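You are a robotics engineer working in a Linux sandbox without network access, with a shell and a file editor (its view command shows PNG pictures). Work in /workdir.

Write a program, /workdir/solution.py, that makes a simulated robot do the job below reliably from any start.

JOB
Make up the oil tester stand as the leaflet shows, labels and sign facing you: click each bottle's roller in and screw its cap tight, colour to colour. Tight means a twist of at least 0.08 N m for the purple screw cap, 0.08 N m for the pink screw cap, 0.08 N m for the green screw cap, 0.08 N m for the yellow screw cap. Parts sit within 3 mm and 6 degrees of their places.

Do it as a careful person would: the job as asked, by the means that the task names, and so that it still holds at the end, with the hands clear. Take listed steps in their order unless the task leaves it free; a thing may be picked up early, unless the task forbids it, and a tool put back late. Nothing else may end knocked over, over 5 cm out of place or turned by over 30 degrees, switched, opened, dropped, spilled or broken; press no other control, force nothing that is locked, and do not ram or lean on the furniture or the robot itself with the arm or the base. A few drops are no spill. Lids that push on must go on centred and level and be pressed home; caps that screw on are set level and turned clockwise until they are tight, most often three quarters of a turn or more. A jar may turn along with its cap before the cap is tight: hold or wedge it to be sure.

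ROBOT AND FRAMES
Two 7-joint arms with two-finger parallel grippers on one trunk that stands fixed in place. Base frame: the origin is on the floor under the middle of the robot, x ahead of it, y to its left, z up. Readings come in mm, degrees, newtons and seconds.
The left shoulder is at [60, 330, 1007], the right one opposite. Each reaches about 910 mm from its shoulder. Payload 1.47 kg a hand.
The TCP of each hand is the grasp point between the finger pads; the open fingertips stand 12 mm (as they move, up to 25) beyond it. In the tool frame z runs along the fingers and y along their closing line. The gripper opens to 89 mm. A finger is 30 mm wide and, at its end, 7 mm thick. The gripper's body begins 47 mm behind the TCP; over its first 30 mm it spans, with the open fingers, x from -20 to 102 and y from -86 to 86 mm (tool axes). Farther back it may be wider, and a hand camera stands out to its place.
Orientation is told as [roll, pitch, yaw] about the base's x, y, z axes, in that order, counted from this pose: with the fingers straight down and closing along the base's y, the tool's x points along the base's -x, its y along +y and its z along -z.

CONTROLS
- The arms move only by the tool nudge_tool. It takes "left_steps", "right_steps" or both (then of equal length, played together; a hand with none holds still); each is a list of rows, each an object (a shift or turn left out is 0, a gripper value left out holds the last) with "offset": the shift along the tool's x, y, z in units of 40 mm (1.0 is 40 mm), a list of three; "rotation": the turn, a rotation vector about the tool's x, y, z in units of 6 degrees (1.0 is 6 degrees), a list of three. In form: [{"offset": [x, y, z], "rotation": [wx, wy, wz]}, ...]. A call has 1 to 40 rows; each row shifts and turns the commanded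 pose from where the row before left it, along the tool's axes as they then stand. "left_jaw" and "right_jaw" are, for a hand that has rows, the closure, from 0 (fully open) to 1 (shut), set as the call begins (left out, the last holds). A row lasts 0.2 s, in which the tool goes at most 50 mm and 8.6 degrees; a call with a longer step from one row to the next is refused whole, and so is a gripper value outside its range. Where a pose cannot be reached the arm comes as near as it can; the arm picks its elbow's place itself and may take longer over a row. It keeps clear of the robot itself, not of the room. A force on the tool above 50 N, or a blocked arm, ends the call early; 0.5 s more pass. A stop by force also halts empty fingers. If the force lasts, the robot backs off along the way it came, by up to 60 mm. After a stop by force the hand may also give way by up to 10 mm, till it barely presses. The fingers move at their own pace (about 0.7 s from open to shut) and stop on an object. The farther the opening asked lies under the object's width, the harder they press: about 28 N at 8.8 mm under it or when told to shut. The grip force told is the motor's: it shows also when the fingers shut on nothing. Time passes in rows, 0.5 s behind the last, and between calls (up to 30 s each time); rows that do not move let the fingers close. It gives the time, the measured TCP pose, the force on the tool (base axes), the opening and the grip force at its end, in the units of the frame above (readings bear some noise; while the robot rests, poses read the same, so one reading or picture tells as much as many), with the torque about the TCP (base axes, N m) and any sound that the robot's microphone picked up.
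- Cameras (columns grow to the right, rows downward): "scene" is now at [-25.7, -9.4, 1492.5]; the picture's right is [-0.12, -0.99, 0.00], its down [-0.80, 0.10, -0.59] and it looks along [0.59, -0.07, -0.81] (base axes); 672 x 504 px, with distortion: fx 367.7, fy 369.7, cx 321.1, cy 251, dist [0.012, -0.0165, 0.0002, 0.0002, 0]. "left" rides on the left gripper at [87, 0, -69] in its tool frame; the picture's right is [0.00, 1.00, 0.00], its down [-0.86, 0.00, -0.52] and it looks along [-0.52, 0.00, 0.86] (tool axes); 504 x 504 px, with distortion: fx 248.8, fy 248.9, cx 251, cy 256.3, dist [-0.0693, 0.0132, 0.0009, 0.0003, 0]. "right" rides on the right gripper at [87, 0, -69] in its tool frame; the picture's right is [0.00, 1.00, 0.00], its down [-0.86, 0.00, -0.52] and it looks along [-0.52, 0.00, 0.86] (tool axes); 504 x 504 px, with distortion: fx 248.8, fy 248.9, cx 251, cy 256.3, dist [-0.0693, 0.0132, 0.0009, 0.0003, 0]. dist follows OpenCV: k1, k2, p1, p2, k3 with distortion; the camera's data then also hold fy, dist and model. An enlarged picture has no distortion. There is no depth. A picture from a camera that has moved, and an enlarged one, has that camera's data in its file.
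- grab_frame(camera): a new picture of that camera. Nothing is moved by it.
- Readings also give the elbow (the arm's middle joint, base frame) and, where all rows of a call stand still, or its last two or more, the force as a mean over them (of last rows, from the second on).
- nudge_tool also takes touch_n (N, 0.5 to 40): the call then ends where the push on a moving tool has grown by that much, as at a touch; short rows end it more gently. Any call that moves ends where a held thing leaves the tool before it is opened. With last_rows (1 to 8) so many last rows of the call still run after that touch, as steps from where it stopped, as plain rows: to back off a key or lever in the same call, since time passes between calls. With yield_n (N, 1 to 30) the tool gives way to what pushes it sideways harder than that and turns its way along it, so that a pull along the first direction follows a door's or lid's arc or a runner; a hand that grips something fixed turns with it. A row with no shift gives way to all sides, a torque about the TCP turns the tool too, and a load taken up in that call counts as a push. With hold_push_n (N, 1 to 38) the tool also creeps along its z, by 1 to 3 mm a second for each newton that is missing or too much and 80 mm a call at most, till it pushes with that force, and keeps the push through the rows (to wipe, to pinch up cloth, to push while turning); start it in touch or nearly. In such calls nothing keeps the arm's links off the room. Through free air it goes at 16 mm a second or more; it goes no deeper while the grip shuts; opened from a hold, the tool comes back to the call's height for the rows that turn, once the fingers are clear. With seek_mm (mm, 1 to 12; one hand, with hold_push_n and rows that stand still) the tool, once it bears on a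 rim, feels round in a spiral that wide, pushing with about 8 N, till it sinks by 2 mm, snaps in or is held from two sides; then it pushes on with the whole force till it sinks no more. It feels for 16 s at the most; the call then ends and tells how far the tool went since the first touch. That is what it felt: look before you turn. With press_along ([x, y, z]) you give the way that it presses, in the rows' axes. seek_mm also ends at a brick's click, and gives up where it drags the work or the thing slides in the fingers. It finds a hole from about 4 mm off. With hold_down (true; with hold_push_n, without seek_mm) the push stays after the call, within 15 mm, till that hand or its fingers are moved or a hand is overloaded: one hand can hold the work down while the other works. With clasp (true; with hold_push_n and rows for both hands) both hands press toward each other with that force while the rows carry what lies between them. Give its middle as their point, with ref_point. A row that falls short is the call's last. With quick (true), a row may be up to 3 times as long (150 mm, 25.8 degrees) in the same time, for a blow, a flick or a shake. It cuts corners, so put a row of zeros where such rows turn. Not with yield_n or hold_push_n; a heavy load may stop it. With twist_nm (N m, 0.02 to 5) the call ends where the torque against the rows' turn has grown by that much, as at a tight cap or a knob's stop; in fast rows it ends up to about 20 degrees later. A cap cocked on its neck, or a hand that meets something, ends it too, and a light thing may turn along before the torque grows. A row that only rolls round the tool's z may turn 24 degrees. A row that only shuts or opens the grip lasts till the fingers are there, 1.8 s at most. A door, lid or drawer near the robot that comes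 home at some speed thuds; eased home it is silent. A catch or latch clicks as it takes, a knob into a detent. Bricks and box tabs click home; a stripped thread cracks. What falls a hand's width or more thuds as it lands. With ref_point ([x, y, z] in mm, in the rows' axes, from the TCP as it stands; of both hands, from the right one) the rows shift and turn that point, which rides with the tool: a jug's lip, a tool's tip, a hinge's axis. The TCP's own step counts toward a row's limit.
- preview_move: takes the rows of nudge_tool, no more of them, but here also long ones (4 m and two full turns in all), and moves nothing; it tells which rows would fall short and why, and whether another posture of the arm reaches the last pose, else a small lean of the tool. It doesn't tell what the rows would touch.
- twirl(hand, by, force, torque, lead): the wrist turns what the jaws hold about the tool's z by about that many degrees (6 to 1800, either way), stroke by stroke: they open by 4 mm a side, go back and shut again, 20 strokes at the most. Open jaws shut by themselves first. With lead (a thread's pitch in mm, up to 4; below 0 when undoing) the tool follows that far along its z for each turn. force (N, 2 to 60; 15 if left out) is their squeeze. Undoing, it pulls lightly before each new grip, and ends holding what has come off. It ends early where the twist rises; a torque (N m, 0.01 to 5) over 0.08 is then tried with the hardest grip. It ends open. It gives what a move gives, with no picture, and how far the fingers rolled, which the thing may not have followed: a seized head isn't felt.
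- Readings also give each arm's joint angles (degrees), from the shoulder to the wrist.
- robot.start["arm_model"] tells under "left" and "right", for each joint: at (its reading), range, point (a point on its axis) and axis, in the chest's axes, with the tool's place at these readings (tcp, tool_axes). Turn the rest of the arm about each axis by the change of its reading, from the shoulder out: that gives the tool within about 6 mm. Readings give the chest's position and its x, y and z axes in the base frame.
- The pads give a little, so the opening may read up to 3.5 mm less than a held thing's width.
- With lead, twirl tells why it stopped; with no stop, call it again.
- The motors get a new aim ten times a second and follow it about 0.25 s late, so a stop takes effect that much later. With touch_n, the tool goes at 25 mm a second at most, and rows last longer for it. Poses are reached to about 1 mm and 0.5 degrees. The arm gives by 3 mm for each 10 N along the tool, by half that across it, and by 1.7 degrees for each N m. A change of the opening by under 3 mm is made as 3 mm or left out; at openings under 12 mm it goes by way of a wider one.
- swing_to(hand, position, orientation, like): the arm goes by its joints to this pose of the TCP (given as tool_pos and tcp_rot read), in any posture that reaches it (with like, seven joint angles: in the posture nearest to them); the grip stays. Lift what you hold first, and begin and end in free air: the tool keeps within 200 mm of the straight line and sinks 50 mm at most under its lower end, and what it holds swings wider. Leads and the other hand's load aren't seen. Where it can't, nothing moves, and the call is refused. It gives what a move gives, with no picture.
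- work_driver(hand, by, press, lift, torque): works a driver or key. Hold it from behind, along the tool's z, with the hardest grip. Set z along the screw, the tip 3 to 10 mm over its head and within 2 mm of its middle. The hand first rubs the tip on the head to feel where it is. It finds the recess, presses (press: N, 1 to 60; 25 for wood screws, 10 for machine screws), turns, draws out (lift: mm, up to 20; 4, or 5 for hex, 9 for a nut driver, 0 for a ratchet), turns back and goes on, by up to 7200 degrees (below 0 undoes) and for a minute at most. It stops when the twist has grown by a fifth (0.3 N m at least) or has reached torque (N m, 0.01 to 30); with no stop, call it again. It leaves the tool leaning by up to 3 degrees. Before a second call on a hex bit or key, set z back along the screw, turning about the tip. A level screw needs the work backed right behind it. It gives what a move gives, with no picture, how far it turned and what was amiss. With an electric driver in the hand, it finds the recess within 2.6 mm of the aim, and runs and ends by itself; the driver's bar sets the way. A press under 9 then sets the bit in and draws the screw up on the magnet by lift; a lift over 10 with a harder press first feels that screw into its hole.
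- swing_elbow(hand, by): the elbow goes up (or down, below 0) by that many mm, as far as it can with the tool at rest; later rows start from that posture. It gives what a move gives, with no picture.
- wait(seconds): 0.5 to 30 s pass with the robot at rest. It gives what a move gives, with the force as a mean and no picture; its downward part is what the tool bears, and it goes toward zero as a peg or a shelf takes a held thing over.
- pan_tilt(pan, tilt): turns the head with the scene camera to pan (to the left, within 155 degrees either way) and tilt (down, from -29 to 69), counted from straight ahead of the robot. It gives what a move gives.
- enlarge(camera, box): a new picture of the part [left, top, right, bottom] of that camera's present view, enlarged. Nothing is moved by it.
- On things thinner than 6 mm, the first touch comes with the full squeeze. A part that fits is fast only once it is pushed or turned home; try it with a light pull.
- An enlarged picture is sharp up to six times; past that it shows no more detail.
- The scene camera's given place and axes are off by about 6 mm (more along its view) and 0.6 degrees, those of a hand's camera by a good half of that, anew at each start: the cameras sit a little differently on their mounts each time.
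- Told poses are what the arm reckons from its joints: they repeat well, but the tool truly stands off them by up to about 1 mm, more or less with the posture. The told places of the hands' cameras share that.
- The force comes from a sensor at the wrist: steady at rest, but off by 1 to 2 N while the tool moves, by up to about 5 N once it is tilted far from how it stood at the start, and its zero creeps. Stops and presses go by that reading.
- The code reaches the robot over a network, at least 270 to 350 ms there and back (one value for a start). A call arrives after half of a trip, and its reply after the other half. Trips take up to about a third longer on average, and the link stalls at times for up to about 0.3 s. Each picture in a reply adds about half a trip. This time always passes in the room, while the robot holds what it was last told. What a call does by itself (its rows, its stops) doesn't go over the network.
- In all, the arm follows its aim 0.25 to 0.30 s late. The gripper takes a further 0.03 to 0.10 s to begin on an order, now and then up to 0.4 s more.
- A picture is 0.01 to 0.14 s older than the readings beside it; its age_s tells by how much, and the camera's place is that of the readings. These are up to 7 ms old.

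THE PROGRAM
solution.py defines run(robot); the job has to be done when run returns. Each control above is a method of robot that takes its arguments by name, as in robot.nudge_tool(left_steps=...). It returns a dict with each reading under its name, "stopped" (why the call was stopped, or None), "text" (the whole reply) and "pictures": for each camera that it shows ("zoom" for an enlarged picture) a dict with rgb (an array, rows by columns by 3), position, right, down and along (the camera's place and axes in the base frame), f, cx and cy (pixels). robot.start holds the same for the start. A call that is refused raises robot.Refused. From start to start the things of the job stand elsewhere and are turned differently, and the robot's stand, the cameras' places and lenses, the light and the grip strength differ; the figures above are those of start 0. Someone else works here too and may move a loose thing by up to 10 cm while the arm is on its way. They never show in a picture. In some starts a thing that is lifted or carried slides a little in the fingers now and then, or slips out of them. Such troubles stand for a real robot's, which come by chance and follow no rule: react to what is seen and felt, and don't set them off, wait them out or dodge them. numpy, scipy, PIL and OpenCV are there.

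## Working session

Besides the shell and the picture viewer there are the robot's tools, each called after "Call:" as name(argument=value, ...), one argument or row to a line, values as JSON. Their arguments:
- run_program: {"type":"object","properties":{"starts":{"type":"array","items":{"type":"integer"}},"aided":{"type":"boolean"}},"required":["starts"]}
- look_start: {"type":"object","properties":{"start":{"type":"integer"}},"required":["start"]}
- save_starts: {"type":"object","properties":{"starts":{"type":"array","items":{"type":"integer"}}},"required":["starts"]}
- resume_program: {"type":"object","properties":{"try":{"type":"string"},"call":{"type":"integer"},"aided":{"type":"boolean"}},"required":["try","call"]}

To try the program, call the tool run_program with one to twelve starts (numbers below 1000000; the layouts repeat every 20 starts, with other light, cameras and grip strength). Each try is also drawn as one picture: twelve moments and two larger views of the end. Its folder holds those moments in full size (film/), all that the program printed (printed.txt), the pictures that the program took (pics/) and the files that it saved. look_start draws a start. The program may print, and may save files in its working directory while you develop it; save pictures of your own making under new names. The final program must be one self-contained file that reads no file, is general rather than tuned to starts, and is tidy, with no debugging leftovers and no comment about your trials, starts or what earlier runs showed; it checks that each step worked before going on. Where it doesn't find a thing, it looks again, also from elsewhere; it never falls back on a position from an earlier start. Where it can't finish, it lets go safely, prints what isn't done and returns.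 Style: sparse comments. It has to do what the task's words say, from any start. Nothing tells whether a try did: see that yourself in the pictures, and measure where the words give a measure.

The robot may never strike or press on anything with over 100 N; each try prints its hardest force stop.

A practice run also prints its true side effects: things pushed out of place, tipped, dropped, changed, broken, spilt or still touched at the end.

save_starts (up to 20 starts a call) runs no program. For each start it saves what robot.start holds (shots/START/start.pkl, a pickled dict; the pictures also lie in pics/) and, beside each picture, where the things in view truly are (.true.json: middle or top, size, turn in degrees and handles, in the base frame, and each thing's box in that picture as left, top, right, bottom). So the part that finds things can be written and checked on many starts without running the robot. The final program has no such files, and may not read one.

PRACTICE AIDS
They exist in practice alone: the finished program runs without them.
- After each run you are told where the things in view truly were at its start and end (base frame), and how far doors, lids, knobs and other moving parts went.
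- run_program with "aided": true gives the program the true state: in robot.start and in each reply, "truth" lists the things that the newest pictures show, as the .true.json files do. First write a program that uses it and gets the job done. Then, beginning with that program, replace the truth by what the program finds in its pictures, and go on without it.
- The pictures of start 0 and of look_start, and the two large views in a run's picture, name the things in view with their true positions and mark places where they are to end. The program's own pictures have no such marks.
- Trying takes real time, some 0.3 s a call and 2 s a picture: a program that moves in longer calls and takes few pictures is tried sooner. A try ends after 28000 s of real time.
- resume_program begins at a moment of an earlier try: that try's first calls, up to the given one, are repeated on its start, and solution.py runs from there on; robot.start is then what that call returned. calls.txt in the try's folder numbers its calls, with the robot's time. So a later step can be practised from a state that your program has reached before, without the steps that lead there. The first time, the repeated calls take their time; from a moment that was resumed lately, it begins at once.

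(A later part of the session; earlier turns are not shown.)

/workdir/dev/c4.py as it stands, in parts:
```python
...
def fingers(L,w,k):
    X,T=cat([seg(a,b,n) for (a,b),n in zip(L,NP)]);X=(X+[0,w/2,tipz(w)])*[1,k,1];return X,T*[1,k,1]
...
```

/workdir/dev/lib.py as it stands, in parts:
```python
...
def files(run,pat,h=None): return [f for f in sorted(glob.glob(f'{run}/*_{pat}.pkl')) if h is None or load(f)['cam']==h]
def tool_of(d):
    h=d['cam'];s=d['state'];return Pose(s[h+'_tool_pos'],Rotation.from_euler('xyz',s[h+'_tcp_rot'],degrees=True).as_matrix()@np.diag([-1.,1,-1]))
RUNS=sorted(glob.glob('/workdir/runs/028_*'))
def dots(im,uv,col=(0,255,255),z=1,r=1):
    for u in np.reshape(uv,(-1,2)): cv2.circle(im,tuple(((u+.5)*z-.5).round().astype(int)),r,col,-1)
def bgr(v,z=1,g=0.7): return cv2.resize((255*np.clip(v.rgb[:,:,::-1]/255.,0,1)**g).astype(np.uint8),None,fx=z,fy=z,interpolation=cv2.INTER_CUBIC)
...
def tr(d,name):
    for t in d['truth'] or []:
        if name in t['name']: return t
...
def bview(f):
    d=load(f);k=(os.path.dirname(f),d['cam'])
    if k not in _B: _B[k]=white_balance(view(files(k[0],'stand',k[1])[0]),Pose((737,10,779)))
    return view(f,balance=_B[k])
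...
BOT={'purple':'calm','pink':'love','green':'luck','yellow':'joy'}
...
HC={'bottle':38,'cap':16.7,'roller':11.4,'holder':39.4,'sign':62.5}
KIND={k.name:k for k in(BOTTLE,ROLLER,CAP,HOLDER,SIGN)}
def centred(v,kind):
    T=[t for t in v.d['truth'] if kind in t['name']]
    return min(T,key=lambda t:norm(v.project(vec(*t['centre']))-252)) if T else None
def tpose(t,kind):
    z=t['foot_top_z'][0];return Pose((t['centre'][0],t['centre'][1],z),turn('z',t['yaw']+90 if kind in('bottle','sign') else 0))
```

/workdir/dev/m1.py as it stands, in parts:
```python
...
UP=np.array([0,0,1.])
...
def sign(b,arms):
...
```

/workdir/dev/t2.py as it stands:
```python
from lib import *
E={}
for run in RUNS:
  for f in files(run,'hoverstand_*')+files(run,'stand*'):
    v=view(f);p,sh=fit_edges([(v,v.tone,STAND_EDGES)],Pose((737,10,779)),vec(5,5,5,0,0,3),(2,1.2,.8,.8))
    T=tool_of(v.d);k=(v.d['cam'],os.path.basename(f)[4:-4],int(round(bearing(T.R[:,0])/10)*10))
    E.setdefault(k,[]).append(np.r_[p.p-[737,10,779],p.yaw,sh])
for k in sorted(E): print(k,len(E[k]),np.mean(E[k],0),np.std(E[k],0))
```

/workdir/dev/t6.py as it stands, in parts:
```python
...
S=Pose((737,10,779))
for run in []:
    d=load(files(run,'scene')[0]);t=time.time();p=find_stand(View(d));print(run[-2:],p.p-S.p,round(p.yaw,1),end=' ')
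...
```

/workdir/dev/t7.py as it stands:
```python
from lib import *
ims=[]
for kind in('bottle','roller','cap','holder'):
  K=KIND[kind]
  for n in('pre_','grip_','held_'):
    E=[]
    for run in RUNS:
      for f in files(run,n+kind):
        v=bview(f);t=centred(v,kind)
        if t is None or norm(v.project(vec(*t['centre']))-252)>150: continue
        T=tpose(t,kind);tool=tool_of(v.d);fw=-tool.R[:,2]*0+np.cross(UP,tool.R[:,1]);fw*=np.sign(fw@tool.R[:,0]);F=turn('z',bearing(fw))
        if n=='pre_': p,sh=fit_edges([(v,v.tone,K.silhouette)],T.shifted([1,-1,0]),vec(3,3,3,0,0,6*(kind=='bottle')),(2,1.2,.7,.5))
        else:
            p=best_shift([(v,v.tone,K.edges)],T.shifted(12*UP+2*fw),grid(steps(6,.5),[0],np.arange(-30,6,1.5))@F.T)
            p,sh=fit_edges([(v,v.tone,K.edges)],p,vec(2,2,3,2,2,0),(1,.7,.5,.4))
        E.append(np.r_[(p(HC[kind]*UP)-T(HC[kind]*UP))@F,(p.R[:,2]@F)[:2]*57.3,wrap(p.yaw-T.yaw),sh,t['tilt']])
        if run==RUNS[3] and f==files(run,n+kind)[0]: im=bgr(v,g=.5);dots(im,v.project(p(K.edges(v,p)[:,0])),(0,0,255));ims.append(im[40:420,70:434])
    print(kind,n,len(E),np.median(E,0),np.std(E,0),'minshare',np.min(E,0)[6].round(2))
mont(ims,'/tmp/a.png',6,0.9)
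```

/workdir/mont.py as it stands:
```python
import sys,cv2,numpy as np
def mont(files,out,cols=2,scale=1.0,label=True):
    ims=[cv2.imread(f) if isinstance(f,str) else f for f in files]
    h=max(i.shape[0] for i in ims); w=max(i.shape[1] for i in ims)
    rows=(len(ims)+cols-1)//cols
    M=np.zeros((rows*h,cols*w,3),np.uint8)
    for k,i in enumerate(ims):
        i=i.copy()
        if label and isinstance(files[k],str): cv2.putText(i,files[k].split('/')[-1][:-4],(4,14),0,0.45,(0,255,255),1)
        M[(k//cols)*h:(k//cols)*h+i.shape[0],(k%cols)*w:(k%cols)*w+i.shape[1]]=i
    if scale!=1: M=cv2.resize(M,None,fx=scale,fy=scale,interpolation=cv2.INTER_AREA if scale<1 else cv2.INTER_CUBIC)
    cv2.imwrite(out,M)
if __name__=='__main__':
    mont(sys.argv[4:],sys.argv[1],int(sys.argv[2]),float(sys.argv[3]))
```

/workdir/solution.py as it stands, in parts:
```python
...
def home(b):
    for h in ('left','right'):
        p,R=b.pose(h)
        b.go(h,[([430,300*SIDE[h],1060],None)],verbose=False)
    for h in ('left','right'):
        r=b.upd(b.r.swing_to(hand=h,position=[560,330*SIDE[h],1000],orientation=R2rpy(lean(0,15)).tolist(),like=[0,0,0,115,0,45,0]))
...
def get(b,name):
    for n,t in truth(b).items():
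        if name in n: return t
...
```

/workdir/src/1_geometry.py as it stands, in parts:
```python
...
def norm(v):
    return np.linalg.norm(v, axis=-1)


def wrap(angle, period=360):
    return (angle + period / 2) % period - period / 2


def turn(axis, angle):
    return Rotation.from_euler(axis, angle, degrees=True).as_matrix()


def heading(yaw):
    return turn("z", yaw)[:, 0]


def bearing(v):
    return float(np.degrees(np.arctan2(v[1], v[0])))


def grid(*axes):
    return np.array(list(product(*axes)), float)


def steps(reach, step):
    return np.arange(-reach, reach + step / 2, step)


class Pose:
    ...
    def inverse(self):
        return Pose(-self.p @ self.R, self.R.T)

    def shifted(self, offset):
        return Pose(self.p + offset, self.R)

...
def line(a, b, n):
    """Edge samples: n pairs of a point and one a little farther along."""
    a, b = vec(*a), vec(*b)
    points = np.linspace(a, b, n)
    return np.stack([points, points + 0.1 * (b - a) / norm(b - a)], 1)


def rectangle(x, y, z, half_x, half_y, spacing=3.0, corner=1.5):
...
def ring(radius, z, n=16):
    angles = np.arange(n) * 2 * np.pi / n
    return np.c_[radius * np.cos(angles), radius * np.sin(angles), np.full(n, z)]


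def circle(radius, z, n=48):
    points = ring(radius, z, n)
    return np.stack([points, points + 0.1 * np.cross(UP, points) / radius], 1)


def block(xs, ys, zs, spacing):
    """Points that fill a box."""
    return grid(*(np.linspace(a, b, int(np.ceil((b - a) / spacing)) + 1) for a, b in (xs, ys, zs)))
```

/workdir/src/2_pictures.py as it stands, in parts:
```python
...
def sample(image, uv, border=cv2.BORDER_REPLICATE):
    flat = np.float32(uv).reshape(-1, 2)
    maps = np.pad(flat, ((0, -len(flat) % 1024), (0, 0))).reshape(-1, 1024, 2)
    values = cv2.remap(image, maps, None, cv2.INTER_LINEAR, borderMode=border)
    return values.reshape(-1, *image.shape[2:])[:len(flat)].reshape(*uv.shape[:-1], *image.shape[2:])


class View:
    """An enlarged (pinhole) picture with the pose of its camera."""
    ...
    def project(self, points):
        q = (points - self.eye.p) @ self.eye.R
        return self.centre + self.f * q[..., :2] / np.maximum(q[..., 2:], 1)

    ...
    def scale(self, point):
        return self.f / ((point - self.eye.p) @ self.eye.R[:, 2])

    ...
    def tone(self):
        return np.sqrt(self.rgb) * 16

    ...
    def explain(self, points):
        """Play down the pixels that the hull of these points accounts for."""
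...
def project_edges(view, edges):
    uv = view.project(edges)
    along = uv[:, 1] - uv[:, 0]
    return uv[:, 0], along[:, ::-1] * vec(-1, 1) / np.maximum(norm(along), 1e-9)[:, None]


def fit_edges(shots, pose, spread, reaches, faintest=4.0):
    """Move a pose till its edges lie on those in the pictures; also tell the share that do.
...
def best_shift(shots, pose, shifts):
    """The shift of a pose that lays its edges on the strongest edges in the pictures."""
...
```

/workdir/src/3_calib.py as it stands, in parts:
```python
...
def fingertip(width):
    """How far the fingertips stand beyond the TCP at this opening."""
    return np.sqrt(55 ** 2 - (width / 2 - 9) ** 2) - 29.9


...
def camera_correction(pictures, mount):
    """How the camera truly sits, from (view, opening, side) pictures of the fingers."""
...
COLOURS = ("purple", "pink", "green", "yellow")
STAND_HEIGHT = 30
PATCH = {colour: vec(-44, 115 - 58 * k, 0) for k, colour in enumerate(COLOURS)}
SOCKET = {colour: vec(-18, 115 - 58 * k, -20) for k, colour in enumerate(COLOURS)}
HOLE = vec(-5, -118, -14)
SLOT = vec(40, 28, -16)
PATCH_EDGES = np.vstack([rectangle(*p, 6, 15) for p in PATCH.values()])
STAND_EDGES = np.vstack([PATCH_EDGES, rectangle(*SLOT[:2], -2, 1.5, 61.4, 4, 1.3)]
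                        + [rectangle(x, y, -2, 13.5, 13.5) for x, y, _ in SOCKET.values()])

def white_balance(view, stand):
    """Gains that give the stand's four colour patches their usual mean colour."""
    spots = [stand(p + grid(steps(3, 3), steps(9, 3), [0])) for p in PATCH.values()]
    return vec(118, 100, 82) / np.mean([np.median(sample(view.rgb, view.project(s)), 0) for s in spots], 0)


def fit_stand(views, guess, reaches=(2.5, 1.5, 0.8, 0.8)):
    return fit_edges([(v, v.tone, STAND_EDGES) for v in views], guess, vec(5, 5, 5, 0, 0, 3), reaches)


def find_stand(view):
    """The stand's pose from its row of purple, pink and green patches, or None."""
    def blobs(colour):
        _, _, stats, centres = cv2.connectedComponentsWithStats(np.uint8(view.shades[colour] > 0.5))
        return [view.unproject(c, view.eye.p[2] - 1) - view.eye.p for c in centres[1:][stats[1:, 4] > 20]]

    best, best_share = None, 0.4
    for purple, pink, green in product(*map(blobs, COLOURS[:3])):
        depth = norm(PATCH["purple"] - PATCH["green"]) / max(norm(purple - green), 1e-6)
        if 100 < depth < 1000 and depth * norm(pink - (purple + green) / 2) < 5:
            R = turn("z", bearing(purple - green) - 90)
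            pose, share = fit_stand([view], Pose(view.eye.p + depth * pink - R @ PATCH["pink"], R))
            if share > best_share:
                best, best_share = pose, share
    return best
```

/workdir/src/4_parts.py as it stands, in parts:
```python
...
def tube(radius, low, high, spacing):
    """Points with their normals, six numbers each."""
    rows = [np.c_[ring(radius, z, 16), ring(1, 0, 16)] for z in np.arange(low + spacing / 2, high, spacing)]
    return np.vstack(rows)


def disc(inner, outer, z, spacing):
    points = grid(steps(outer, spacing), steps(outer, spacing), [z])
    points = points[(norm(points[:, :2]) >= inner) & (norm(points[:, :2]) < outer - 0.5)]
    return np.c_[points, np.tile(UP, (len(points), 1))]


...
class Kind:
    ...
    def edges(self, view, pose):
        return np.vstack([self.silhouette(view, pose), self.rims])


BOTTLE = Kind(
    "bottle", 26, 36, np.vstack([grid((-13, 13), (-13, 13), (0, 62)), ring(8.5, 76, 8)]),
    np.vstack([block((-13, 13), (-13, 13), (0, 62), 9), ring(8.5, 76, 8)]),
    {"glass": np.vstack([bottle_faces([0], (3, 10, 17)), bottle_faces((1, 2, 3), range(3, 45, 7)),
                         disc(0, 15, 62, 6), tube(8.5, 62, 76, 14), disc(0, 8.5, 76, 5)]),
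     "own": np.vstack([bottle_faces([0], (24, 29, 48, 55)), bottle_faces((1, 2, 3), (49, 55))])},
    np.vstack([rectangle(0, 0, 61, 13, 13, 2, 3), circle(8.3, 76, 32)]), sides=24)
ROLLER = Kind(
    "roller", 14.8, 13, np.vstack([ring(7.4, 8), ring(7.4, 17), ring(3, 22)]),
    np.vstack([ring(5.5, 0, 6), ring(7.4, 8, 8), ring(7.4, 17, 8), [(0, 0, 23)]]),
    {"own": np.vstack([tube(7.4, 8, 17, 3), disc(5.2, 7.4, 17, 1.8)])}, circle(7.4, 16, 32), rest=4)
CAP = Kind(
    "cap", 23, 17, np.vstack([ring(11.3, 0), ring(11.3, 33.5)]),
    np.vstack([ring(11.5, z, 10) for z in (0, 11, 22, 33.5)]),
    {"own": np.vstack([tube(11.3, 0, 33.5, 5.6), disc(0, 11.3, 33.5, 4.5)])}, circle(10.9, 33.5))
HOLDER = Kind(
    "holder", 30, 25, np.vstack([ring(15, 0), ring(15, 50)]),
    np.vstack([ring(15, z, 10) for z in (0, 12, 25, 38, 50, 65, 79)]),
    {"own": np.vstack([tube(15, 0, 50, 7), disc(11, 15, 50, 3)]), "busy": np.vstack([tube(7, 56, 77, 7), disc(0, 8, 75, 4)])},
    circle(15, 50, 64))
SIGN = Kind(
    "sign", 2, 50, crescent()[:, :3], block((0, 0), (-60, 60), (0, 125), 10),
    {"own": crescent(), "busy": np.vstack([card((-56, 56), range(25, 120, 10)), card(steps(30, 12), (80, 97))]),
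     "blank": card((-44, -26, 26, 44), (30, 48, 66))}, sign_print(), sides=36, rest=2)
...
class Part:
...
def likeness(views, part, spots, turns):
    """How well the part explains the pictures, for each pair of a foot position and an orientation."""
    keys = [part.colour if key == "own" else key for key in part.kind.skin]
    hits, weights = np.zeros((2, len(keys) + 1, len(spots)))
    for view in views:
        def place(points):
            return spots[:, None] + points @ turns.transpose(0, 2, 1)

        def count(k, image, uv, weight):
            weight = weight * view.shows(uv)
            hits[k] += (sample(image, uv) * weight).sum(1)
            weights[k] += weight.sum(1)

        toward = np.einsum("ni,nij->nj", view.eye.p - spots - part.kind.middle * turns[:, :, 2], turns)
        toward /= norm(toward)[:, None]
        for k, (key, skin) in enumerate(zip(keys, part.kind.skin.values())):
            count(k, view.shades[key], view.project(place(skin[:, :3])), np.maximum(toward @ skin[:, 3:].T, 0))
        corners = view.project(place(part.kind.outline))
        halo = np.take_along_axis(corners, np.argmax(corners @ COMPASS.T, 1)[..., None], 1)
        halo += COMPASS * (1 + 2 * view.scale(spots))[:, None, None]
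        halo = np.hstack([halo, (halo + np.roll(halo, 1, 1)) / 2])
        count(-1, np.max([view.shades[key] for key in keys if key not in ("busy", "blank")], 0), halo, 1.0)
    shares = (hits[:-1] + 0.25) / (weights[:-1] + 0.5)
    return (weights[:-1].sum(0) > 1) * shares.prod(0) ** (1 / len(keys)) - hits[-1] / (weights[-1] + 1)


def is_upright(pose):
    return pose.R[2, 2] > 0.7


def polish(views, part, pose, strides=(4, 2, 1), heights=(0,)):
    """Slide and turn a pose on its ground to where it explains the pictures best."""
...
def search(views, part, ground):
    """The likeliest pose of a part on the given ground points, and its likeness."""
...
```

View /tmp/a.png

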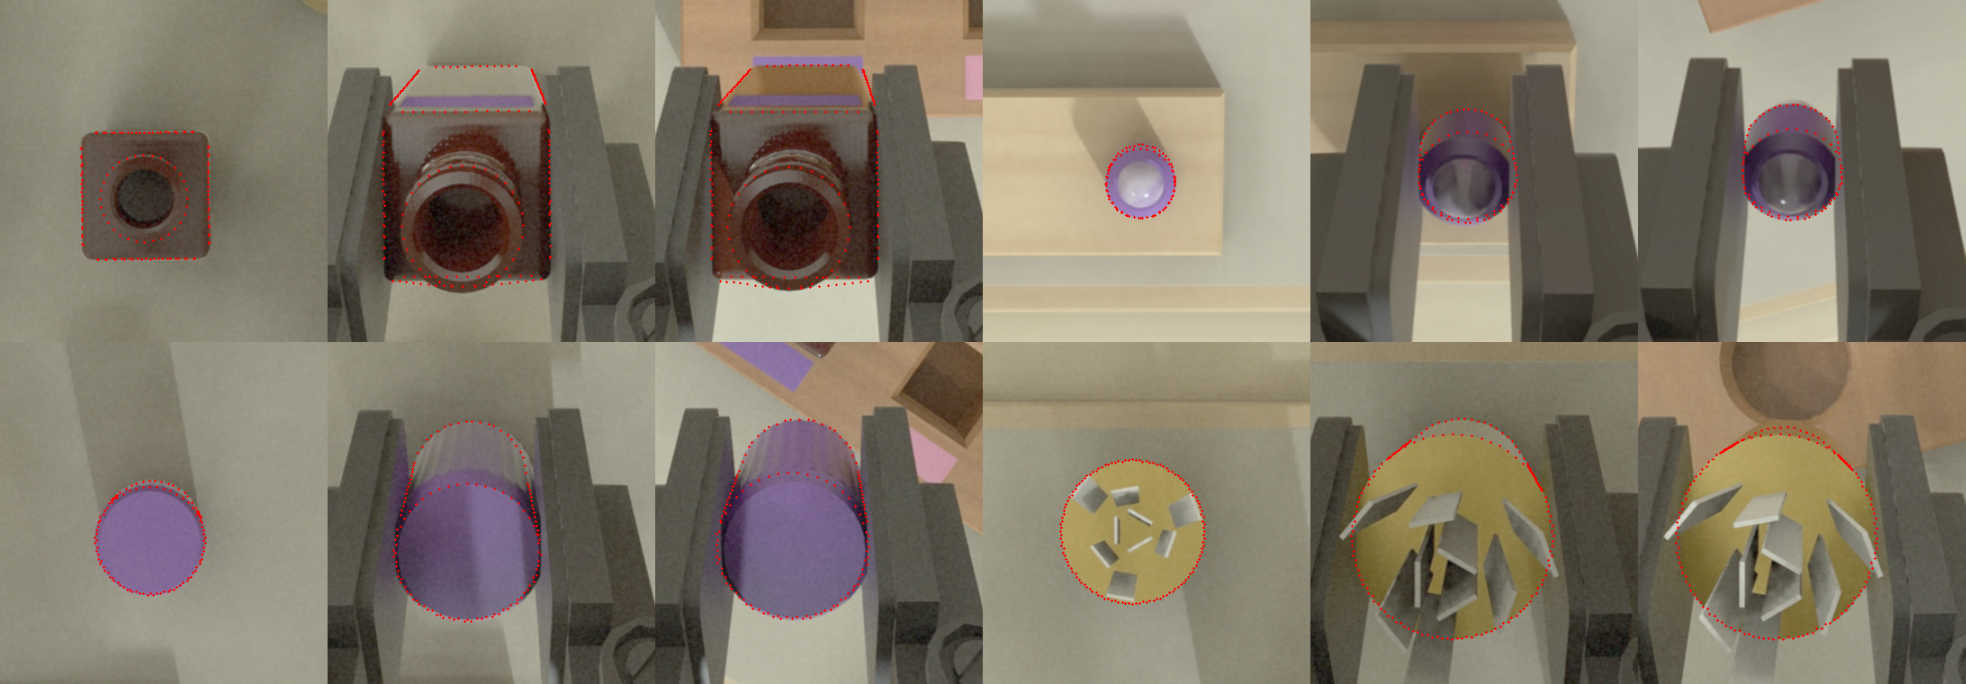

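```bash
cd /workdir/dev; cat > t8.py <<'E'
from lib import *
# accumulate edge strength over (r,z) using all close views; truth pose; square for bottle body
out=[]
for kind,shape in(('bottle','sq'),('bottle','c'),('roller','c'),('cap','c'),('holder','c')):
    rs=np.arange(2,17,.1);zs=np.arange(-2,82,.5) if kind in('bottle','holder') else np.arange(-2,40,.25);A=np.zeros((3,len(zs),len(rs)))
    for run in RUNS:
      for ch,pats in enumerate((['pre_'+kind],['grip_'+kind,'held_'+kind],['survey'])):
       for f in sum([files(run,p) for p in pats],[]):
        v=bview(f);t=centred(v,kind)
        if t is None or t['tilt']>1 or (ch<2 and norm(v.project(vec(*t['centre']))-252)>150): continue
        T=tpose(t,kind)
        E=circle(1,0,32) if shape=='c' else rectangle(0,0,0,13,13,2,3)/13
        if shape=='c': P=E[:,0];N=P
        else: P=E[:,0];N=np.cross(E[:,1]-E[:,0],UP);N/=norm(N)[:,None]
        X=rs[None,:,None,None]*P+zs[:,None,None,None]*UP;d=max(.15,.6/v.scale(T.p))
        g=norm(sample(v.tone,v.project(T(X+d*N)))-sample(v.tone,v.project(T(X-d*N))));A[ch]+=np.tanh(g/20).mean(2)
    A/=A.max((1,2),keepdims=True);im=cv2.resize(np.uint8(255*A.transpose(1,2,0)**2)[::-1].copy(),(len(rs)*3,len(zs)*5),interpolation=cv2.INTER_LINEAR)
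    for z in range(0,int(zs[-1]),5): y=int((zs[-1]-z)/(zs[1]-zs[0])*5+2);cv2.line(im,(0,y),(im.shape[1],y),(70,70,70));cv2.putText(im,str(z),(0,y),0,.4,(255,255,255))
    for r in range(3,17): x=int((r-2)*30+1);cv2.line(im,(x,0),(x,900),(70,70,70));cv2.putText(im,str(r),(x,12),0,.4,(255,255,255))
    out.append(im)
mont(out,'/tmp/a.png',5,.9)
E
time python3 t8.py
```

```text
real	0m36.180s
user	0m35.204s
sys	0m3.268s
```

View /tmp/a.png

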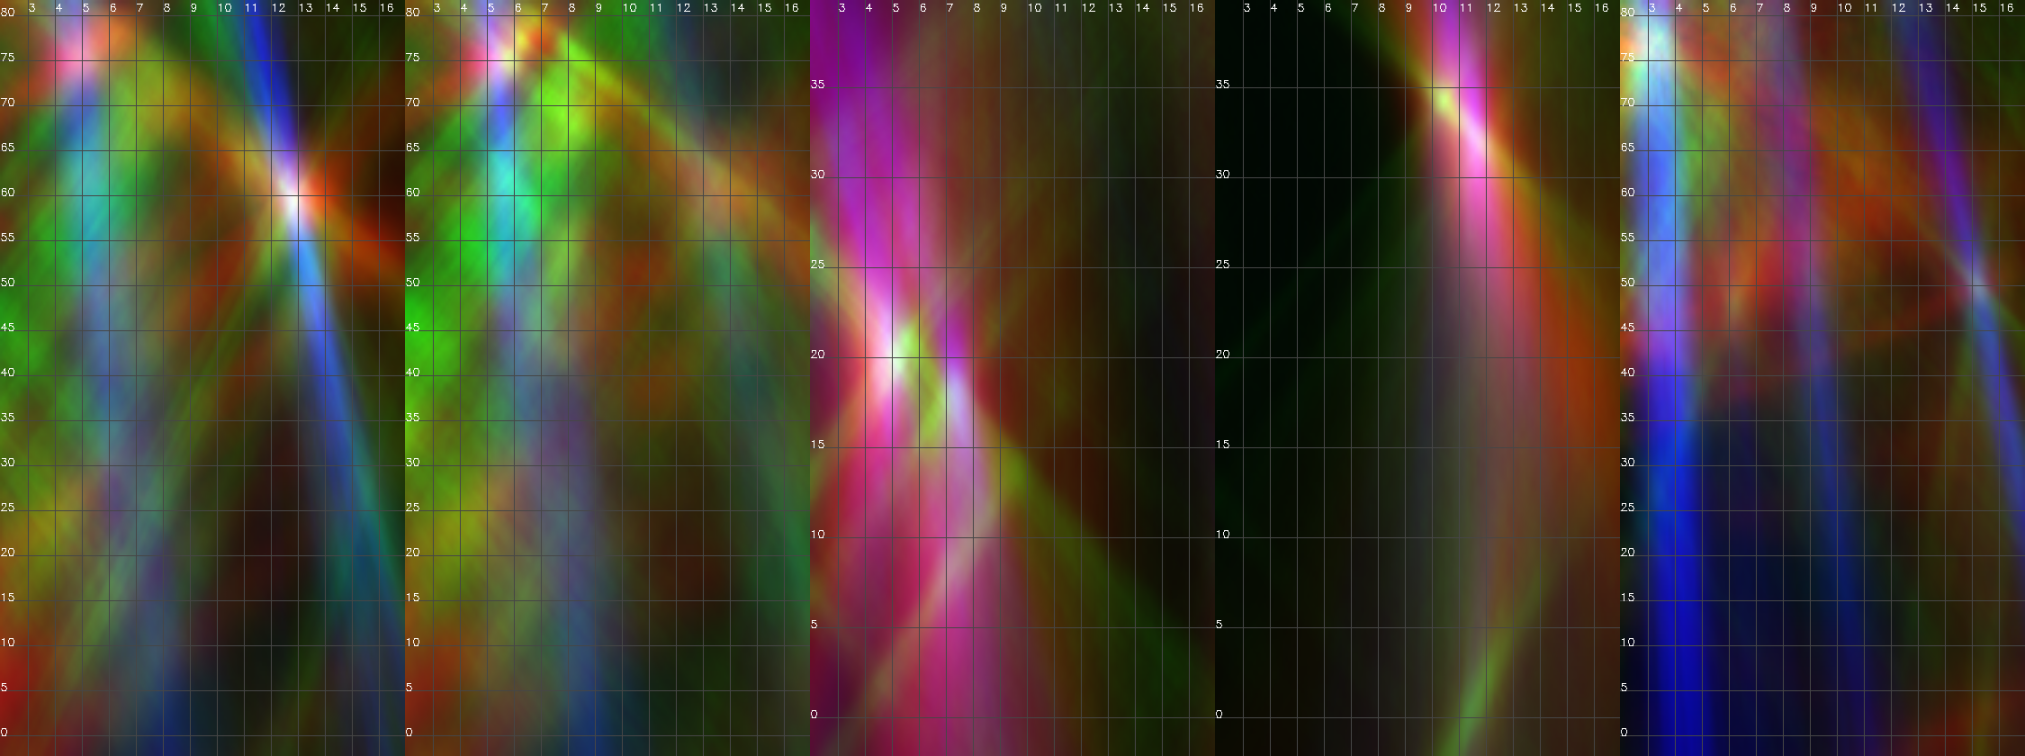

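```bash
cd /workdir; python3 - <<'E'
s=open('src/4_parts.py').read()
s=s.replace("np.vstack([grid((-13, 13), (-13, 13), (0, 62)), ring(8.5, 76, 8)])","np.vstack([grid((-12.75, 12.75), (-12.75, 12.75), (0.5, 59.5)), ring(8.2, 75.5)])")
s=s.replace("rectangle(0, 0, 61, 13, 13, 2, 3), circle(8.3, 76, 32)","rectangle(0, 0, 59.5, 12.75, 12.75, 2, 3), circle(8.2, 75.5, 32), circle(6, 76, 24)")
s=s.replace("disc(0, 15, 62, 6), tube(8.5, 62, 76, 14)","disc(0, 15, 60, 6), tube(8.2, 60, 76, 16)")
s=s.replace("np.vstack([ring(7.4, 8), ring(7.4, 17), ring(3, 22)])","np.vstack([ring(7.3, 8.5), ring(7.3, 18), ring(5.8, 20.8)])")
s=s.replace("tube(7.4, 8, 17, 3), disc(5.2, 7.4, 17, 1.8)])}, circle(7.4, 16, 32)","tube(7.3, 8.5, 18, 3.2), disc(5.2, 7.4, 19, 1.8)])},\n    np.vstack([circle(7.2, 18, 32), circle(5, 20, 32)])")
s=s.replace("np.vstack([ring(11.3, 0), ring(11.3, 33.5)])","np.vstack([ring(11.6, 0), ring(11.6, 32.3)])").replace("circle(10.9, 33.5)","circle(10.4, 34)")
s=s.replace("np.vstack([ring(15, 0), ring(15, 50)])","np.vstack([ring(15.2, 0), ring(15.2, 50)])").replace("circle(15, 50, 64)","circle(15.1, 50, 64)")
open('src/4_parts.py','w').write(s)
E
cd dev; python3 t7.py
```

```text
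bottle pre_ 18 [ 0.11  0.    0.61 -0.    0.    0.06  1.    0.  ] [0.64 0.44 0.91 0.   0.   0.15 0.01 0.  ] minshare 0.96
bottle grip_ 18 [-0.65  0.1  -0.52  0.77  0.07  0.    0.76  0.  ] [0.72 0.5  2.3  0.62 0.47 0.   0.06 0.23] minshare 0.59
bottle held_ 17 [-1.06  0.23 -0.2   0.94 -0.05  0.    0.74  0.  ] [0.59 0.43 2.68 0.71 0.61 0.   0.03 0.32] minshare 0.71
roller pre_ 17 [ 0.18 -0.    2.23 -0.   -0.    0.    0.81  0.  ] [0.56 0.45 2.09 0.   0.   0.   0.14 0.  ] minshare 0.4
roller grip_ 17 [-0.18 -0.04  0.23 -0.55 -0.04 -0.    0.73  1.  ] [1.63 0.53 3.6  0.76 1.04 0.01 0.06 1.29] minshare 0.63
roller held_ 17 [ 0.3   0.03  0.46 -0.41  0.02  0.    0.77  1.  ] [1.63 0.44 3.38 0.73 0.81 0.01 0.04 1.33] minshare 0.66
cap pre_ 18 [ 0.08 -0.07  0.91  0.    0.    0.    0.96  0.  ] [0.7  0.58 2.15 0.   0.   0.   0.11 0.  ] minshare 0.68
cap grip_ 16 [-0.07  0.09 -0.23 -0.16 -0.02 -0.    0.87  0.  ] [1.31 0.54 1.64 0.33 0.47 0.   0.1  0.5 ] minshare 0.46
cap held_ 16 [-0.22 -0.08 -0.06 -0.02 -0.02 -0.    0.9   0.  ] [0.55 0.46 0.59 0.33 0.34 0.   0.03 0.48] minshare 0.81
holder pre_ 6 [-0.07 -0.31  2.51 -0.    0.    0.    0.91  0.  ] [0.43 0.71 0.51 0.   0.   0.   0.03 0.  ] minshare 0.89
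holder grip_ 6 [ 0.14 -0.11  0.67 -0.13  0.08  0.    0.84  0.  ] [0.2  0.28 4.62 0.32 0.45 0.   0.15 0.  ] minshare 0.43
holder held_ 6 [ 0.13 -0.17  0.15  0.19  0.22 -0.    0.74  0.  ] [0.55 0.21 5.5  1.05 0.41 0.01 0.11 0.47] minshare 0.47
```

```bash
cd /workdir/dev; cat > t9.py <<'E'
from lib import *
def escore(v,K,p):
    uv,n=project_edges(v,p(K.edges(v,p)));n=n*0.3*v.scale(p.p+20*UP)
    return np.tanh(norm(sample(v.tone,uv+n)-sample(v.tone,uv-n))/20).mean()
for kind in('bottle','roller','cap','holder'):
  K=KIND[kind];E=[];G=[]
  for run in RUNS:
      for f in files(run,'held_'+kind):
        v=bview(f);t=centred(v,kind)
        if t is None or norm(v.project(vec(*t['centre']))-252)>150: continue
        T=tpose(t,kind);tool=tool_of(v.d);fw=np.cross(UP,tool.R[:,1]);fw*=np.sign(fw@tool.R[:,0]);F=turn('z',bearing(fw));R=[]
        for dz in range(-22,24,4):
            p,sh=fit_edges([(v,v.tone,K.edges)],T.shifted(dz*UP+fw),vec(2,2,3,2,2,0),(1.2,.8,.5,.4));R.append(np.r_[(p(HC[kind]*UP)-T(HC[kind]*UP))@F,(p.R[:,2]@F)[:2]*57.3,sh,escore(v,K,p)])
        R=np.array(R);good=abs(R[:,2])<2.5
        E.append(R[np.argmax(R[:,6])]);G.append([R[good,5].max(initial=0),R[~good,5].max(),R[good,6].max(initial=0),R[~good,6].max(),good.sum()])
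  print(kind,np.median(E,0),np.std(E,0));G=np.array(G);print('  share good/bad',G[:,0].min().round(2),G[:,1].max().round(2),(G[:,0]-G[:,1]).min().round(2),' score',G[:,2].min().round(2),G[:,3].max().round(2),(G[:,2]-G[:,3]).min().round(2),G[:,4].min())
E
python3 t9.py
```

```text
bottle [-0.67  0.15  0.04  0.76 -0.05  0.73  0.79] [0.53 0.45 0.76 0.54 0.52 0.04 0.03]
  share good/bad 0.68 0.73 0.01  score 0.73 0.74 0.04 1.0
roller [ 0.52  0.07  1.03 -0.24  0.1   0.8   0.87] [1.1  0.49 2.62 0.85 0.89 0.03 0.02]
  share good/bad 0.73 0.84 -0.11  score 0.83 0.91 -0.03 1.0
cap [-0.15 -0.09  0.01 -0.05 -0.02  0.89  0.9 ] [0.53 0.47 0.56 0.33 0.33 0.03 0.03]
  share good/bad 0.82 0.61 0.21  score 0.85 0.74 0.15 1.0
holder [ 0.36 -0.17  0.3   0.18  0.15  0.76  0.75] [0.47 0.41 0.65 0.96 0.47 0.04 0.01]
  share good/bad 0.7 0.6 0.16  score 0.73 0.64 0.12 2.0
```

```bash
cd /workdir; sed -i 's/shares = (hits\[:-1\] + 0.25)/shares = (hits[:-1] + 0.4)/' src/4_parts.py; cd dev; cat > t10.py <<'E'
from lib import *
SH=rectangle(0,0,59.5,12.75,12.75,2,3)
def colour_of(t): return next((c for c in COLOURS if c in t['name'] or BOT[c] in t['name']),'yellow')
for pat,kind in(('neck_roller','bottle'),('neck_cap','bottle'),('neck_cap','roller'),('after_bottle','bottle'),('after_roller','roller'),('after_cap','cap'),('after_holder','holder'),('pre_bottle','bottle'),('pre_roller','roller'),('pre_cap','cap'),('pre_holder','holder')):
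  K=KIND[kind];E=[]
  for run in RUNS:
      for f in files(run,pat):
        v=bview(f);t=centred(v,kind)
        if t is None or norm(v.project(vec(*t['centre']))-252)>100: continue
        T=tpose(t,kind);p0,sc=polish([v],Part(K,colour_of(t)),T.shifted([3,-2,0]))
        if kind=='bottle': p0=Pose(p0.p,T.R)
        p,sh=fit_edges([(v,v.tone,SH if kind=='bottle' else K.edges)],p0,vec(3,3,4,0,0,6*(kind=='bottle')),(1.5,1,.7,.5))
        E.append(np.r_[p.p-T.p,wrap(p.yaw-T.yaw),sh,sc,(p0.p-T.p)[:2]])
  print(pat,kind,len(E),np.median(E,0),np.std(E,0),'min',np.min(E,0)[4:6],'max',np.abs(E).max(0)[:3])
ims=[]
for pat in('pre_sign','over_sign','held_sign_other','after_sign'):
  E=[]
  for run in RUNS:
    v=bview(files(run,pat)[0]);t=tr(v.d,'sign')
    if t is None: continue
    R=turn('z',t['yaw']+90)@turn('y',-t['tilt']);T=Pose(vec(*t['centre'])-62.5*R[:,2],R)
    p,sh=fit_edges([(v,v.tone[...,2],SIGN.rims)],T.shifted([1,-1,0]),vec(3,3,3,1,3,2),(2,1.2,.7,.5));E.append(np.r_[p(62.5*UP)-T(62.5*UP),p.R[:2,2]*57.3,p.yaw,sh,t['tilt'],t['centre']])
  im=bgr(v);dots(im,v.project(p(SIGN.rims[:,0])),(0,0,255));ims.append(im);print(pat,np.median(E,0),np.std(E,0))
mont(ims,'/tmp/a.png',4,.9)
E
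python3 t10.py
```

```text
neck_roller bottle 17 [0.97 0.14 2.6  0.05 0.81 0.51 1.   0.  ] [2.92 1.32 2.46 0.45 0.16 0.07 3.09 1.73] min [0.54 0.38] max [7.68 3.4  5.36]
neck_cap bottle 16 [ 6.14  0.8   1.03 -0.    0.42  0.4   7.    1.  ] [3.64 5.62 1.9  3.23 0.26 0.08 3.65 5.34] min [0.06 0.33] max [11.43 12.43  4.86]
neck_cap roller 16 [ 0.28 -0.07  4.96  0.    0.85  0.83  0.    0.  ] [0.72 0.52 0.66 0.   0.02 0.08 0.9  0.87] min [0.82 0.78] max [1.53 0.92 5.72]
after_bottle bottle 17 [-0.06  0.12  4.09  0.07  0.98  0.82  0.   -1.  ] [0.76 0.79 2.09 0.16 0.05 0.03 1.18 1.44] min [0.85 0.75] max [1.55 2.17 7.08]
after_roller roller 17 [ 0.83 -0.22  4.77  0.    0.86  0.79  0.    0.  ] [0.75 0.55 1.94 0.   0.07 0.02 1.13 0.64] min [0.6  0.73] max [1.86 1.02 6.64]
after_cap cap 16 [ 0.37  0.    2.49 -0.    0.86  0.84 -1.    0.  ] [0.7  0.52 2.27 0.   0.09 0.05 0.93 1.03] min [0.69 0.75] max [1.44 0.87 8.53]
after_holder holder 6 [ 0.39  0.11  2.39 -0.    0.95  0.51  0.    1.  ] [0.62 0.61 0.44 0.   0.03 0.04 1.21 0.94] min [0.93 0.44] max [1.   1.34 3.07]
pre_bottle bottle 18 [0.23 0.21 0.61 0.03 1.   0.75 1.5  0.  ] [1.03 1.34 0.85 0.11 0.21 0.04 0.9  1.35] min [0.46 0.69] max [3.59 4.06 2.19]
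pre_roller roller 17 [ 0.5  -0.02  3.46  0.    0.94  0.93  0.    0.  ] [0.72 0.45 0.65 0.   0.05 0.03 0.68 0.62] min [0.83 0.9 ] max [2.19 1.02 4.99]
pre_cap cap 18 [ 0.02  0.03  0.42  0.    0.81  0.99 -1.    0.  ] [0.7  0.63 1.51 0.   0.11 0.02 0.81 0.69] min [0.47 0.94] max [1.63 1.45 3.93]
pre_holder holder 6 [-0.06 -0.31  1.85 -0.    0.92  0.45  1.   -1.5 ] [0.44 0.71 0.54 0.   0.02 0.02 0.94 1.34] min [0.89 0.43] max [0.89 1.51 2.81]
pre_sign [  0.1   -0.27   3.3   -0.05   0.05   0.13   0.87   0.   809.   255.   813.  ] [0.89 0.62 2.01 0.22 0.05 0.43 0.15 0.   0.47 0.   0.  ]
over_sign [  0.    -0.76   0.96   0.22  -0.18   0.23   0.79   0.   809.   255.   813.  ] [0.55 0.59 0.87 0.59 0.52 0.15 0.18 0.   0.47 0.   0.  ]
held_sign_other [  2.75   1.38  -0.66  -5.09  -0.22   0.72   0.92   5.   769.5   38.   873.  ] [0.68 0.77 1.32 0.37 0.26 0.22 0.05 0.37 0.9  0.82 0.9 ]
after_sign [ -0.43   0.08   2.86  -4.08   0.12  -0.01   0.34   5.   772.    39.   825.  ] [0.94 1.86 6.05 0.92 0.43 0.1  0.07 0.   0.37 0.76 0.  ]
```

View /tmp/a.png

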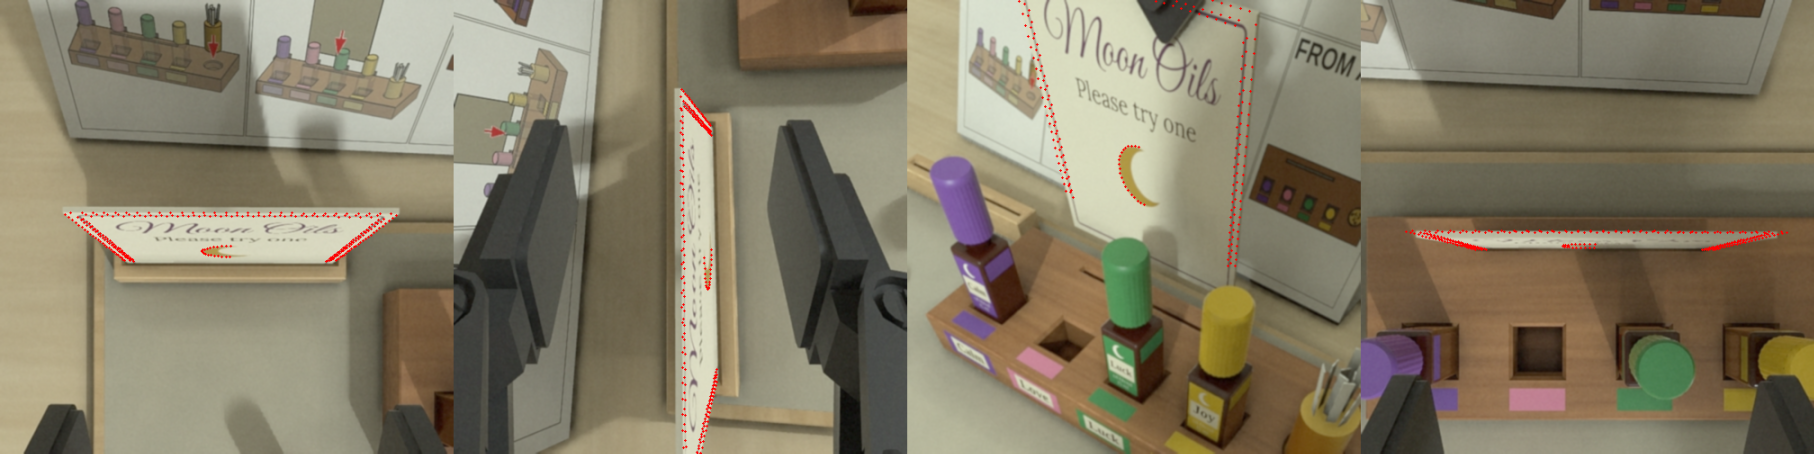

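```bash
cd /workdir; python3 - <<'E'
s=open('src/3_calib.py').read()
a=s.index('    best, best_share = None, 0.4');
s=s[:a]+'''    best, best_share = None, 0.4
    for purple, green in product(blobs("purple"), blobs("green")):
        depth = norm(PATCH["purple"] - PATCH["green"]) / max(norm(purple - green), 1e-6)
        yaw = wrap(bearing(purple - green) - 90)
        if 100 < depth < 1000 and abs(yaw) < 50:
            R = turn("z", yaw)
            pose, share = fit_stand([view], Pose(view.eye.p + depth * purple - R @ PATCH["purple"], R))
            if share > best_share:
                best, best_share = pose, share
    return best
'''
s=s.replace("from its row of purple, pink and green patches","from its purple and green patches")
s=s.replace('''STAND_EDGES = np.vstack([PATCH_EDGES, rectangle(*SLOT[:2], -2, 1.5, 61.4, 4, 1.3)]
                        + [rectangle(x, y, -2, 13.5, 13.5) for x, y, _ in SOCKET.values()])''','''STAND_EDGES = np.vstack([*(rectangle(*p, 6, 15) for p in PATCH.values()),
                         *(rectangle(x, y, -2, 13.5, 13.5) for x, y, _ in SOCKET.values()),
                         rectangle(*SLOT[:2], -2, 1.5, 61.4, 4, 1.3),
                         circle(16, -2, 40) + HOLE * (1, 1, 0)])
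STAND_BODY = block((-55, 55), (-150, 150), (-STAND_HEIGHT, 0), 10)''')
s=s.replace('''PATCH_EDGES = np.vstack([rectangle(*p, 6, 15) for p in PATCH.values()])
''','')
s=s.replace("STAND_HEIGHT = 30\n","STAND_HEIGHT = 30\nBOARD_HEIGHT = 9\n")
open('src/3_calib.py','w').write(s)
s=open('src/4_parts.py').read()
s+='''

def pinpoint(view, part, guess, reach=6):
    """A part's exact pose from a close picture taken over it, or None if it isn't there."""
    kind, upright = part.kind, is_upright(guess)
    edges = kind.silhouette if not upright else SHOULDER_EDGES if kind is BOTTLE else kind.edges
    shots = [(view, view.tone, edges)]
    pose = best_shift(shots, guess, grid(steps(reach, 0.5), steps(reach, 0.5), [0]))
    pose, share = fit_edges(shots, pose, vec(2, 2, 1, 0, 0, 6 * (kind is BOTTLE or not upright)), (2, 1.2, 0.7, 0.5))
    return Pose(np.r_[pose.p[:2], guess.p[2]], pose.R) if share > 0.45 else None


def is_there(view, part, pose):
    return likeness([view], part, pose.p[None], pose.R[None])[0] > 0.3


def follow_slide(view, part, expected):
    """Where a held, upright part is: as expected, slid down in the fingers, or (None) not to be seen."""
    shots, found = [(view, view.tone, part.kind.edges)], []
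    for drop in range(0, int(0.8 * part.kind.middle), 3):
        pose, share = fit_edges(shots, expected.shifted(-drop * UP), vec(2, 2, 3, 2, 2, 0), (1.2, 0.8, 0.5, 0.4))
        uv, normals = project_edges(view, pose(part.kind.edges(view, pose)))
        normals *= 0.3 * view.scale(pose(part.kind.middle * UP))
        contrast = np.tanh(norm(sample(view.tone, uv + normals) - sample(view.tone, uv - normals)) / 20).mean()
        slid = norm(pose.p - expected.p) > 3
        found.append((contrast - 0.04 * slid, share, pose if slid else expected))
    _, share, pose = max(found, key=lambda f: f[0])
    return pose if share > 0.5 else None


def fit_sign(view, guesses, spread):
    shots = [(view, view.tone[..., 2], SIGN.rims)]
    pose, share = max((fit_edges(shots, g, spread, (2, 1.2, 0.7, 0.5)) for g in guesses), key=lambda f: f[1])
    return pose if share > 0.5 else None
'''
s=s.replace("BOTTLE = Kind(","SHOULDER_EDGES = rectangle(0, 0, 59.5, 12.75, 12.75, 2, 3)\nBOTTLE = Kind(")
s=s.replace("np.vstack([rectangle(0, 0, 59.5, 12.75, 12.75, 2, 3), circle","np.vstack([SHOULDER_EDGES, circle")
open('src/4_parts.py','w').write(s)
E
cat > src/5_arm.py <<'E'


# ---------------------------------------------------------------- the arms

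class Setback(Exception):
    """A step went wrong; a new attempt may mend it."""


FINGERS_DOWN = np.diag([-1.0, 1.0, -1.0])
CAMERA_AHEAD = turn("z", 180) @ FINGERS_DOWN
FULL_WIDTH = 88.9
CAMERA_DOWN = 31        # the tilt at which a hand's camera looks straight down


def lean(yaw, tilt, bank=0):
    """Tool axes with the camera on the side of the heading yaw and the fingers tilted toward it."""
    return turn("ZXY", (yaw, bank, -tilt)) @ CAMERA_AHEAD


def angles_of(R):
    yaw, bank, tilt = Rotation.from_matrix(R @ CAMERA_AHEAD.T).as_euler("ZXY", degrees=True)
    return vec(yaw, -tilt, bank)


def hand_boxes(width):
    """The hand as boxes: lower and upper corners in (tool x, |tool y|, tool z)."""
    h, tip = width / 2, fingertip(width)
    return np.array([[(-15, h, tip - 38), (15, h + 7, tip)],
                     [(-10, h, tip - 38), (10, h + 14, tip - 9)],
                     [(-12, h, tip - 50), (12, h + 24, tip - 36)],
                     [(-18, 0, tip - 90), (18, h + 38, tip - 50)],
                     [(-20, 0, -77), (102, 45, -47)],
                     [(-42, 0, -300), (102, 55, -77)]])


def clearance(tool, width, obstacles, ground):
    """The least gap to the obstacles of a hand that comes straight down to this pose."""
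    boxes = hand_boxes(width)
    corners = np.vstack([grid(*box.T) for box in boxes])
    if min(tool(corners * (1, k, 1))[:, 2].min() for k in (1, -1)) < ground + 1:
        return -1
    near = obstacles[norm(obstacles - tool.p) < 320]
    points = tool.inverse()(np.vstack([near - height * UP for height in (0, 8, 16, 28, 44, 65, 90)]))
    points[:, 1] = abs(points[:, 1])
    return norm(np.maximum(np.maximum(boxes[:, :1] - points, points - boxes[:, 1:]), 0)).min(initial=100)


class Arm:
    """Moves are told for the point ref of the tool and with the angles of lean()."""

    def __init__(self, robot, hand):
        self.robot, self.hand, self.readings = robot, hand, robot.start
        self.side = 1 if hand == "left" else -1
        self.shoulder = vec(60, 330 * self.side, 1007)
        self.home = vec(560, 330 * self.side, 1000)
        self.ref = np.zeros(3)
        self.heard = ""
        self.lens = View(robot.start["pictures"][hand])
        self.mount = self.tool.inverse() @ self.lens.eye
        self.correction, self.balance = Pose(), 1.0
        self.sync()

    @property
    def tool(self):
        rpy = self.readings[f"{self.hand}_tcp_rot"]
        return Pose(self.readings[f"{self.hand}_tool_pos"], turn("xyz", rpy) @ FINGERS_DOWN)

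    @property
    def width(self):
        return self.readings[f"{self.hand}_gripper_width"]

    @property
    def point(self):
        """Where the ref point is meant to be."""
        return self.tcp + lean(*self.angles) @ self.ref

    @property
    def reached(self):
        return self.tool(self.ref)

    def sync(self):
        self.sent = self.tool
        self.tcp, self.angles = self.sent.p, angles_of(self.sent.R)

    def stretch(self, tool):
        """Distance from shoulder to wrist that a tool pose needs; the arm ends at about 645."""
        span = tool(-247 * UP) - self.shoulder
        along = span @ tool.R[:, 2]
        return np.hypot(along, np.sqrt(span @ span - along ** 2) - 76)

    def row(self, tcp, angles):
        # The robot rounds each row, so the remainder is carried into the next.
        offset = np.round(self.sent.inverse()(tcp), 1)
        rotation = np.round(Rotation.from_matrix(self.sent.R.T @ lean(*angles)).as_rotvec(degrees=True), 1)
        self.sent = self.sent @ Pose(offset, Rotation.from_rotvec(rotation, degrees=True).as_matrix())
        return {"offset": (offset / 40).tolist(), "rotation": (rotation / 6).tolist()}

    def push(self, *way, width=None, step=35.0, swing=7.0, rest=0, **stops):
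        """Follow (point, angles) pairs, where None keeps either; true if a touch or twist ended it."""
        point, angles = self.point, self.angles
        path = []
        for to_point, to_angles in way:
            to_point = point if to_point is None else to_point
            to_angles = angles if to_angles is None else np.r_[to_angles, 0][:3]
            n = int(np.ceil(max(norm(to_point - point) / step, norm(to_angles - angles) / swing, 1)))
            path += zip(np.linspace(point, to_point, n + 1)[1:], np.linspace(angles, to_angles, n + 1)[1:])
            point, angles = to_point, to_angles
        path = [(p - lean(*a) @ self.ref, a) for p, a in path + [(point, angles)] * rest]
        jaw = {} if width is None else {f"{self.hand}_jaw": float(np.clip(1 - width / FULL_WIDTH, 0, 1))}
        for first in range(0, len(path), 40):
            piece, origin = path[first:first + 40], self.tcp
            rows = [self.row(*pose) for pose in piece]
            try:
                self.readings = self.robot.nudge_tool(**{f"{self.hand}_steps": rows}, **jaw, **stops)
            except self.robot.Refused as refusal:
                self.sync()
                raise Setback(f"a move was refused: {refusal}")
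            self.heard += str(self.readings.get("heard") or "")
            self.tcp, self.angles = piece[-1]
            stop = self.readings["stopped"]
            if stop:
                travel, angles = self.tcp - origin, self.angles
                self.sync()
                if "row's line" in stop:
                    self.tcp, self.angles = origin + travel * ((self.tcp - origin) @ travel) / (travel @ travel), angles
                    self.sent = Pose(self.tcp, lean(*angles))
                elif "torque grew" not in stop:
                    raise Setback(stop)
                return True
        return False

    def move(self, *way, **options):
        """Like push, through free air, and sure to have arrived."""
        self.push(*way, rest=1, **options)
        goal = self.point, self.angles
        for again in (True, False):
            if norm(self.reached - goal[0]) < 4 and norm(wrap(angles_of(self.tool.R) - goal[1])) < 3:
                return
            self.sync()
            if again:
                self.push(goal, rest=1)
        raise Setback(f"the {self.hand} arm can't reach")

    def settle(self, point):
        for _ in range(3):
            miss = point - self.reached
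            if norm(miss[:2]) < 0.3 and abs(miss[2]) < 0.6:
                break
            self.push((self.point + miss, None), rest=1)

    def rise(self, height, **options):
        self.move((self.point + height * UP, None), **options)

    def set_width(self, width):
        self.push(width=width, rest=4)

    def unfold(self):
        """Go to the home pose in the posture that the work is planned for."""
        orientation = Rotation.from_matrix(lean(0, 15) @ FINGERS_DOWN).as_euler("xyz", degrees=True)
        self.readings = self.robot.swing_to(hand=self.hand, position=self.home.tolist(), orientation=orientation.tolist(),
                                            like=[0, 0, 0, 115, 0, 45, 0])
        self.sync()

    def park(self):
        self.ref = np.zeros(3)
        if norm(self.point - self.home) > 5:
            self.move((np.r_[self.point[:2], max(self.point[2], self.home[2] - 60)], None), (self.home, (0, 15)))

    def picture(self, box):
        reply = self.robot.enlarge(camera=self.hand, box=[int(b) for b in box])
        return View(reply["pictures"]["zoom"], self.correction, self.balance)

    def look(self, point, half):
        """An enlarged picture that shows so many mm to each side of a point."""
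        self.lens.eye = self.tool @ self.mount @ self.correction
        size = self.lens.rgb.shape[0]
        half = np.clip(half * self.lens.scale(point), size / 12, size / 2)
        centre = np.clip(self.lens.project(point), half, size - half)
        return self.picture([*(centre - half), *(centre + half)])

    def under_camera(self, point, angles):
        """Where the ref point is, at this point's height, when the camera is straight over it."""
        return point - (lean(*angles) @ (self.mount.p - self.ref)) * (1, 1, 0)

    def calibrate(self):
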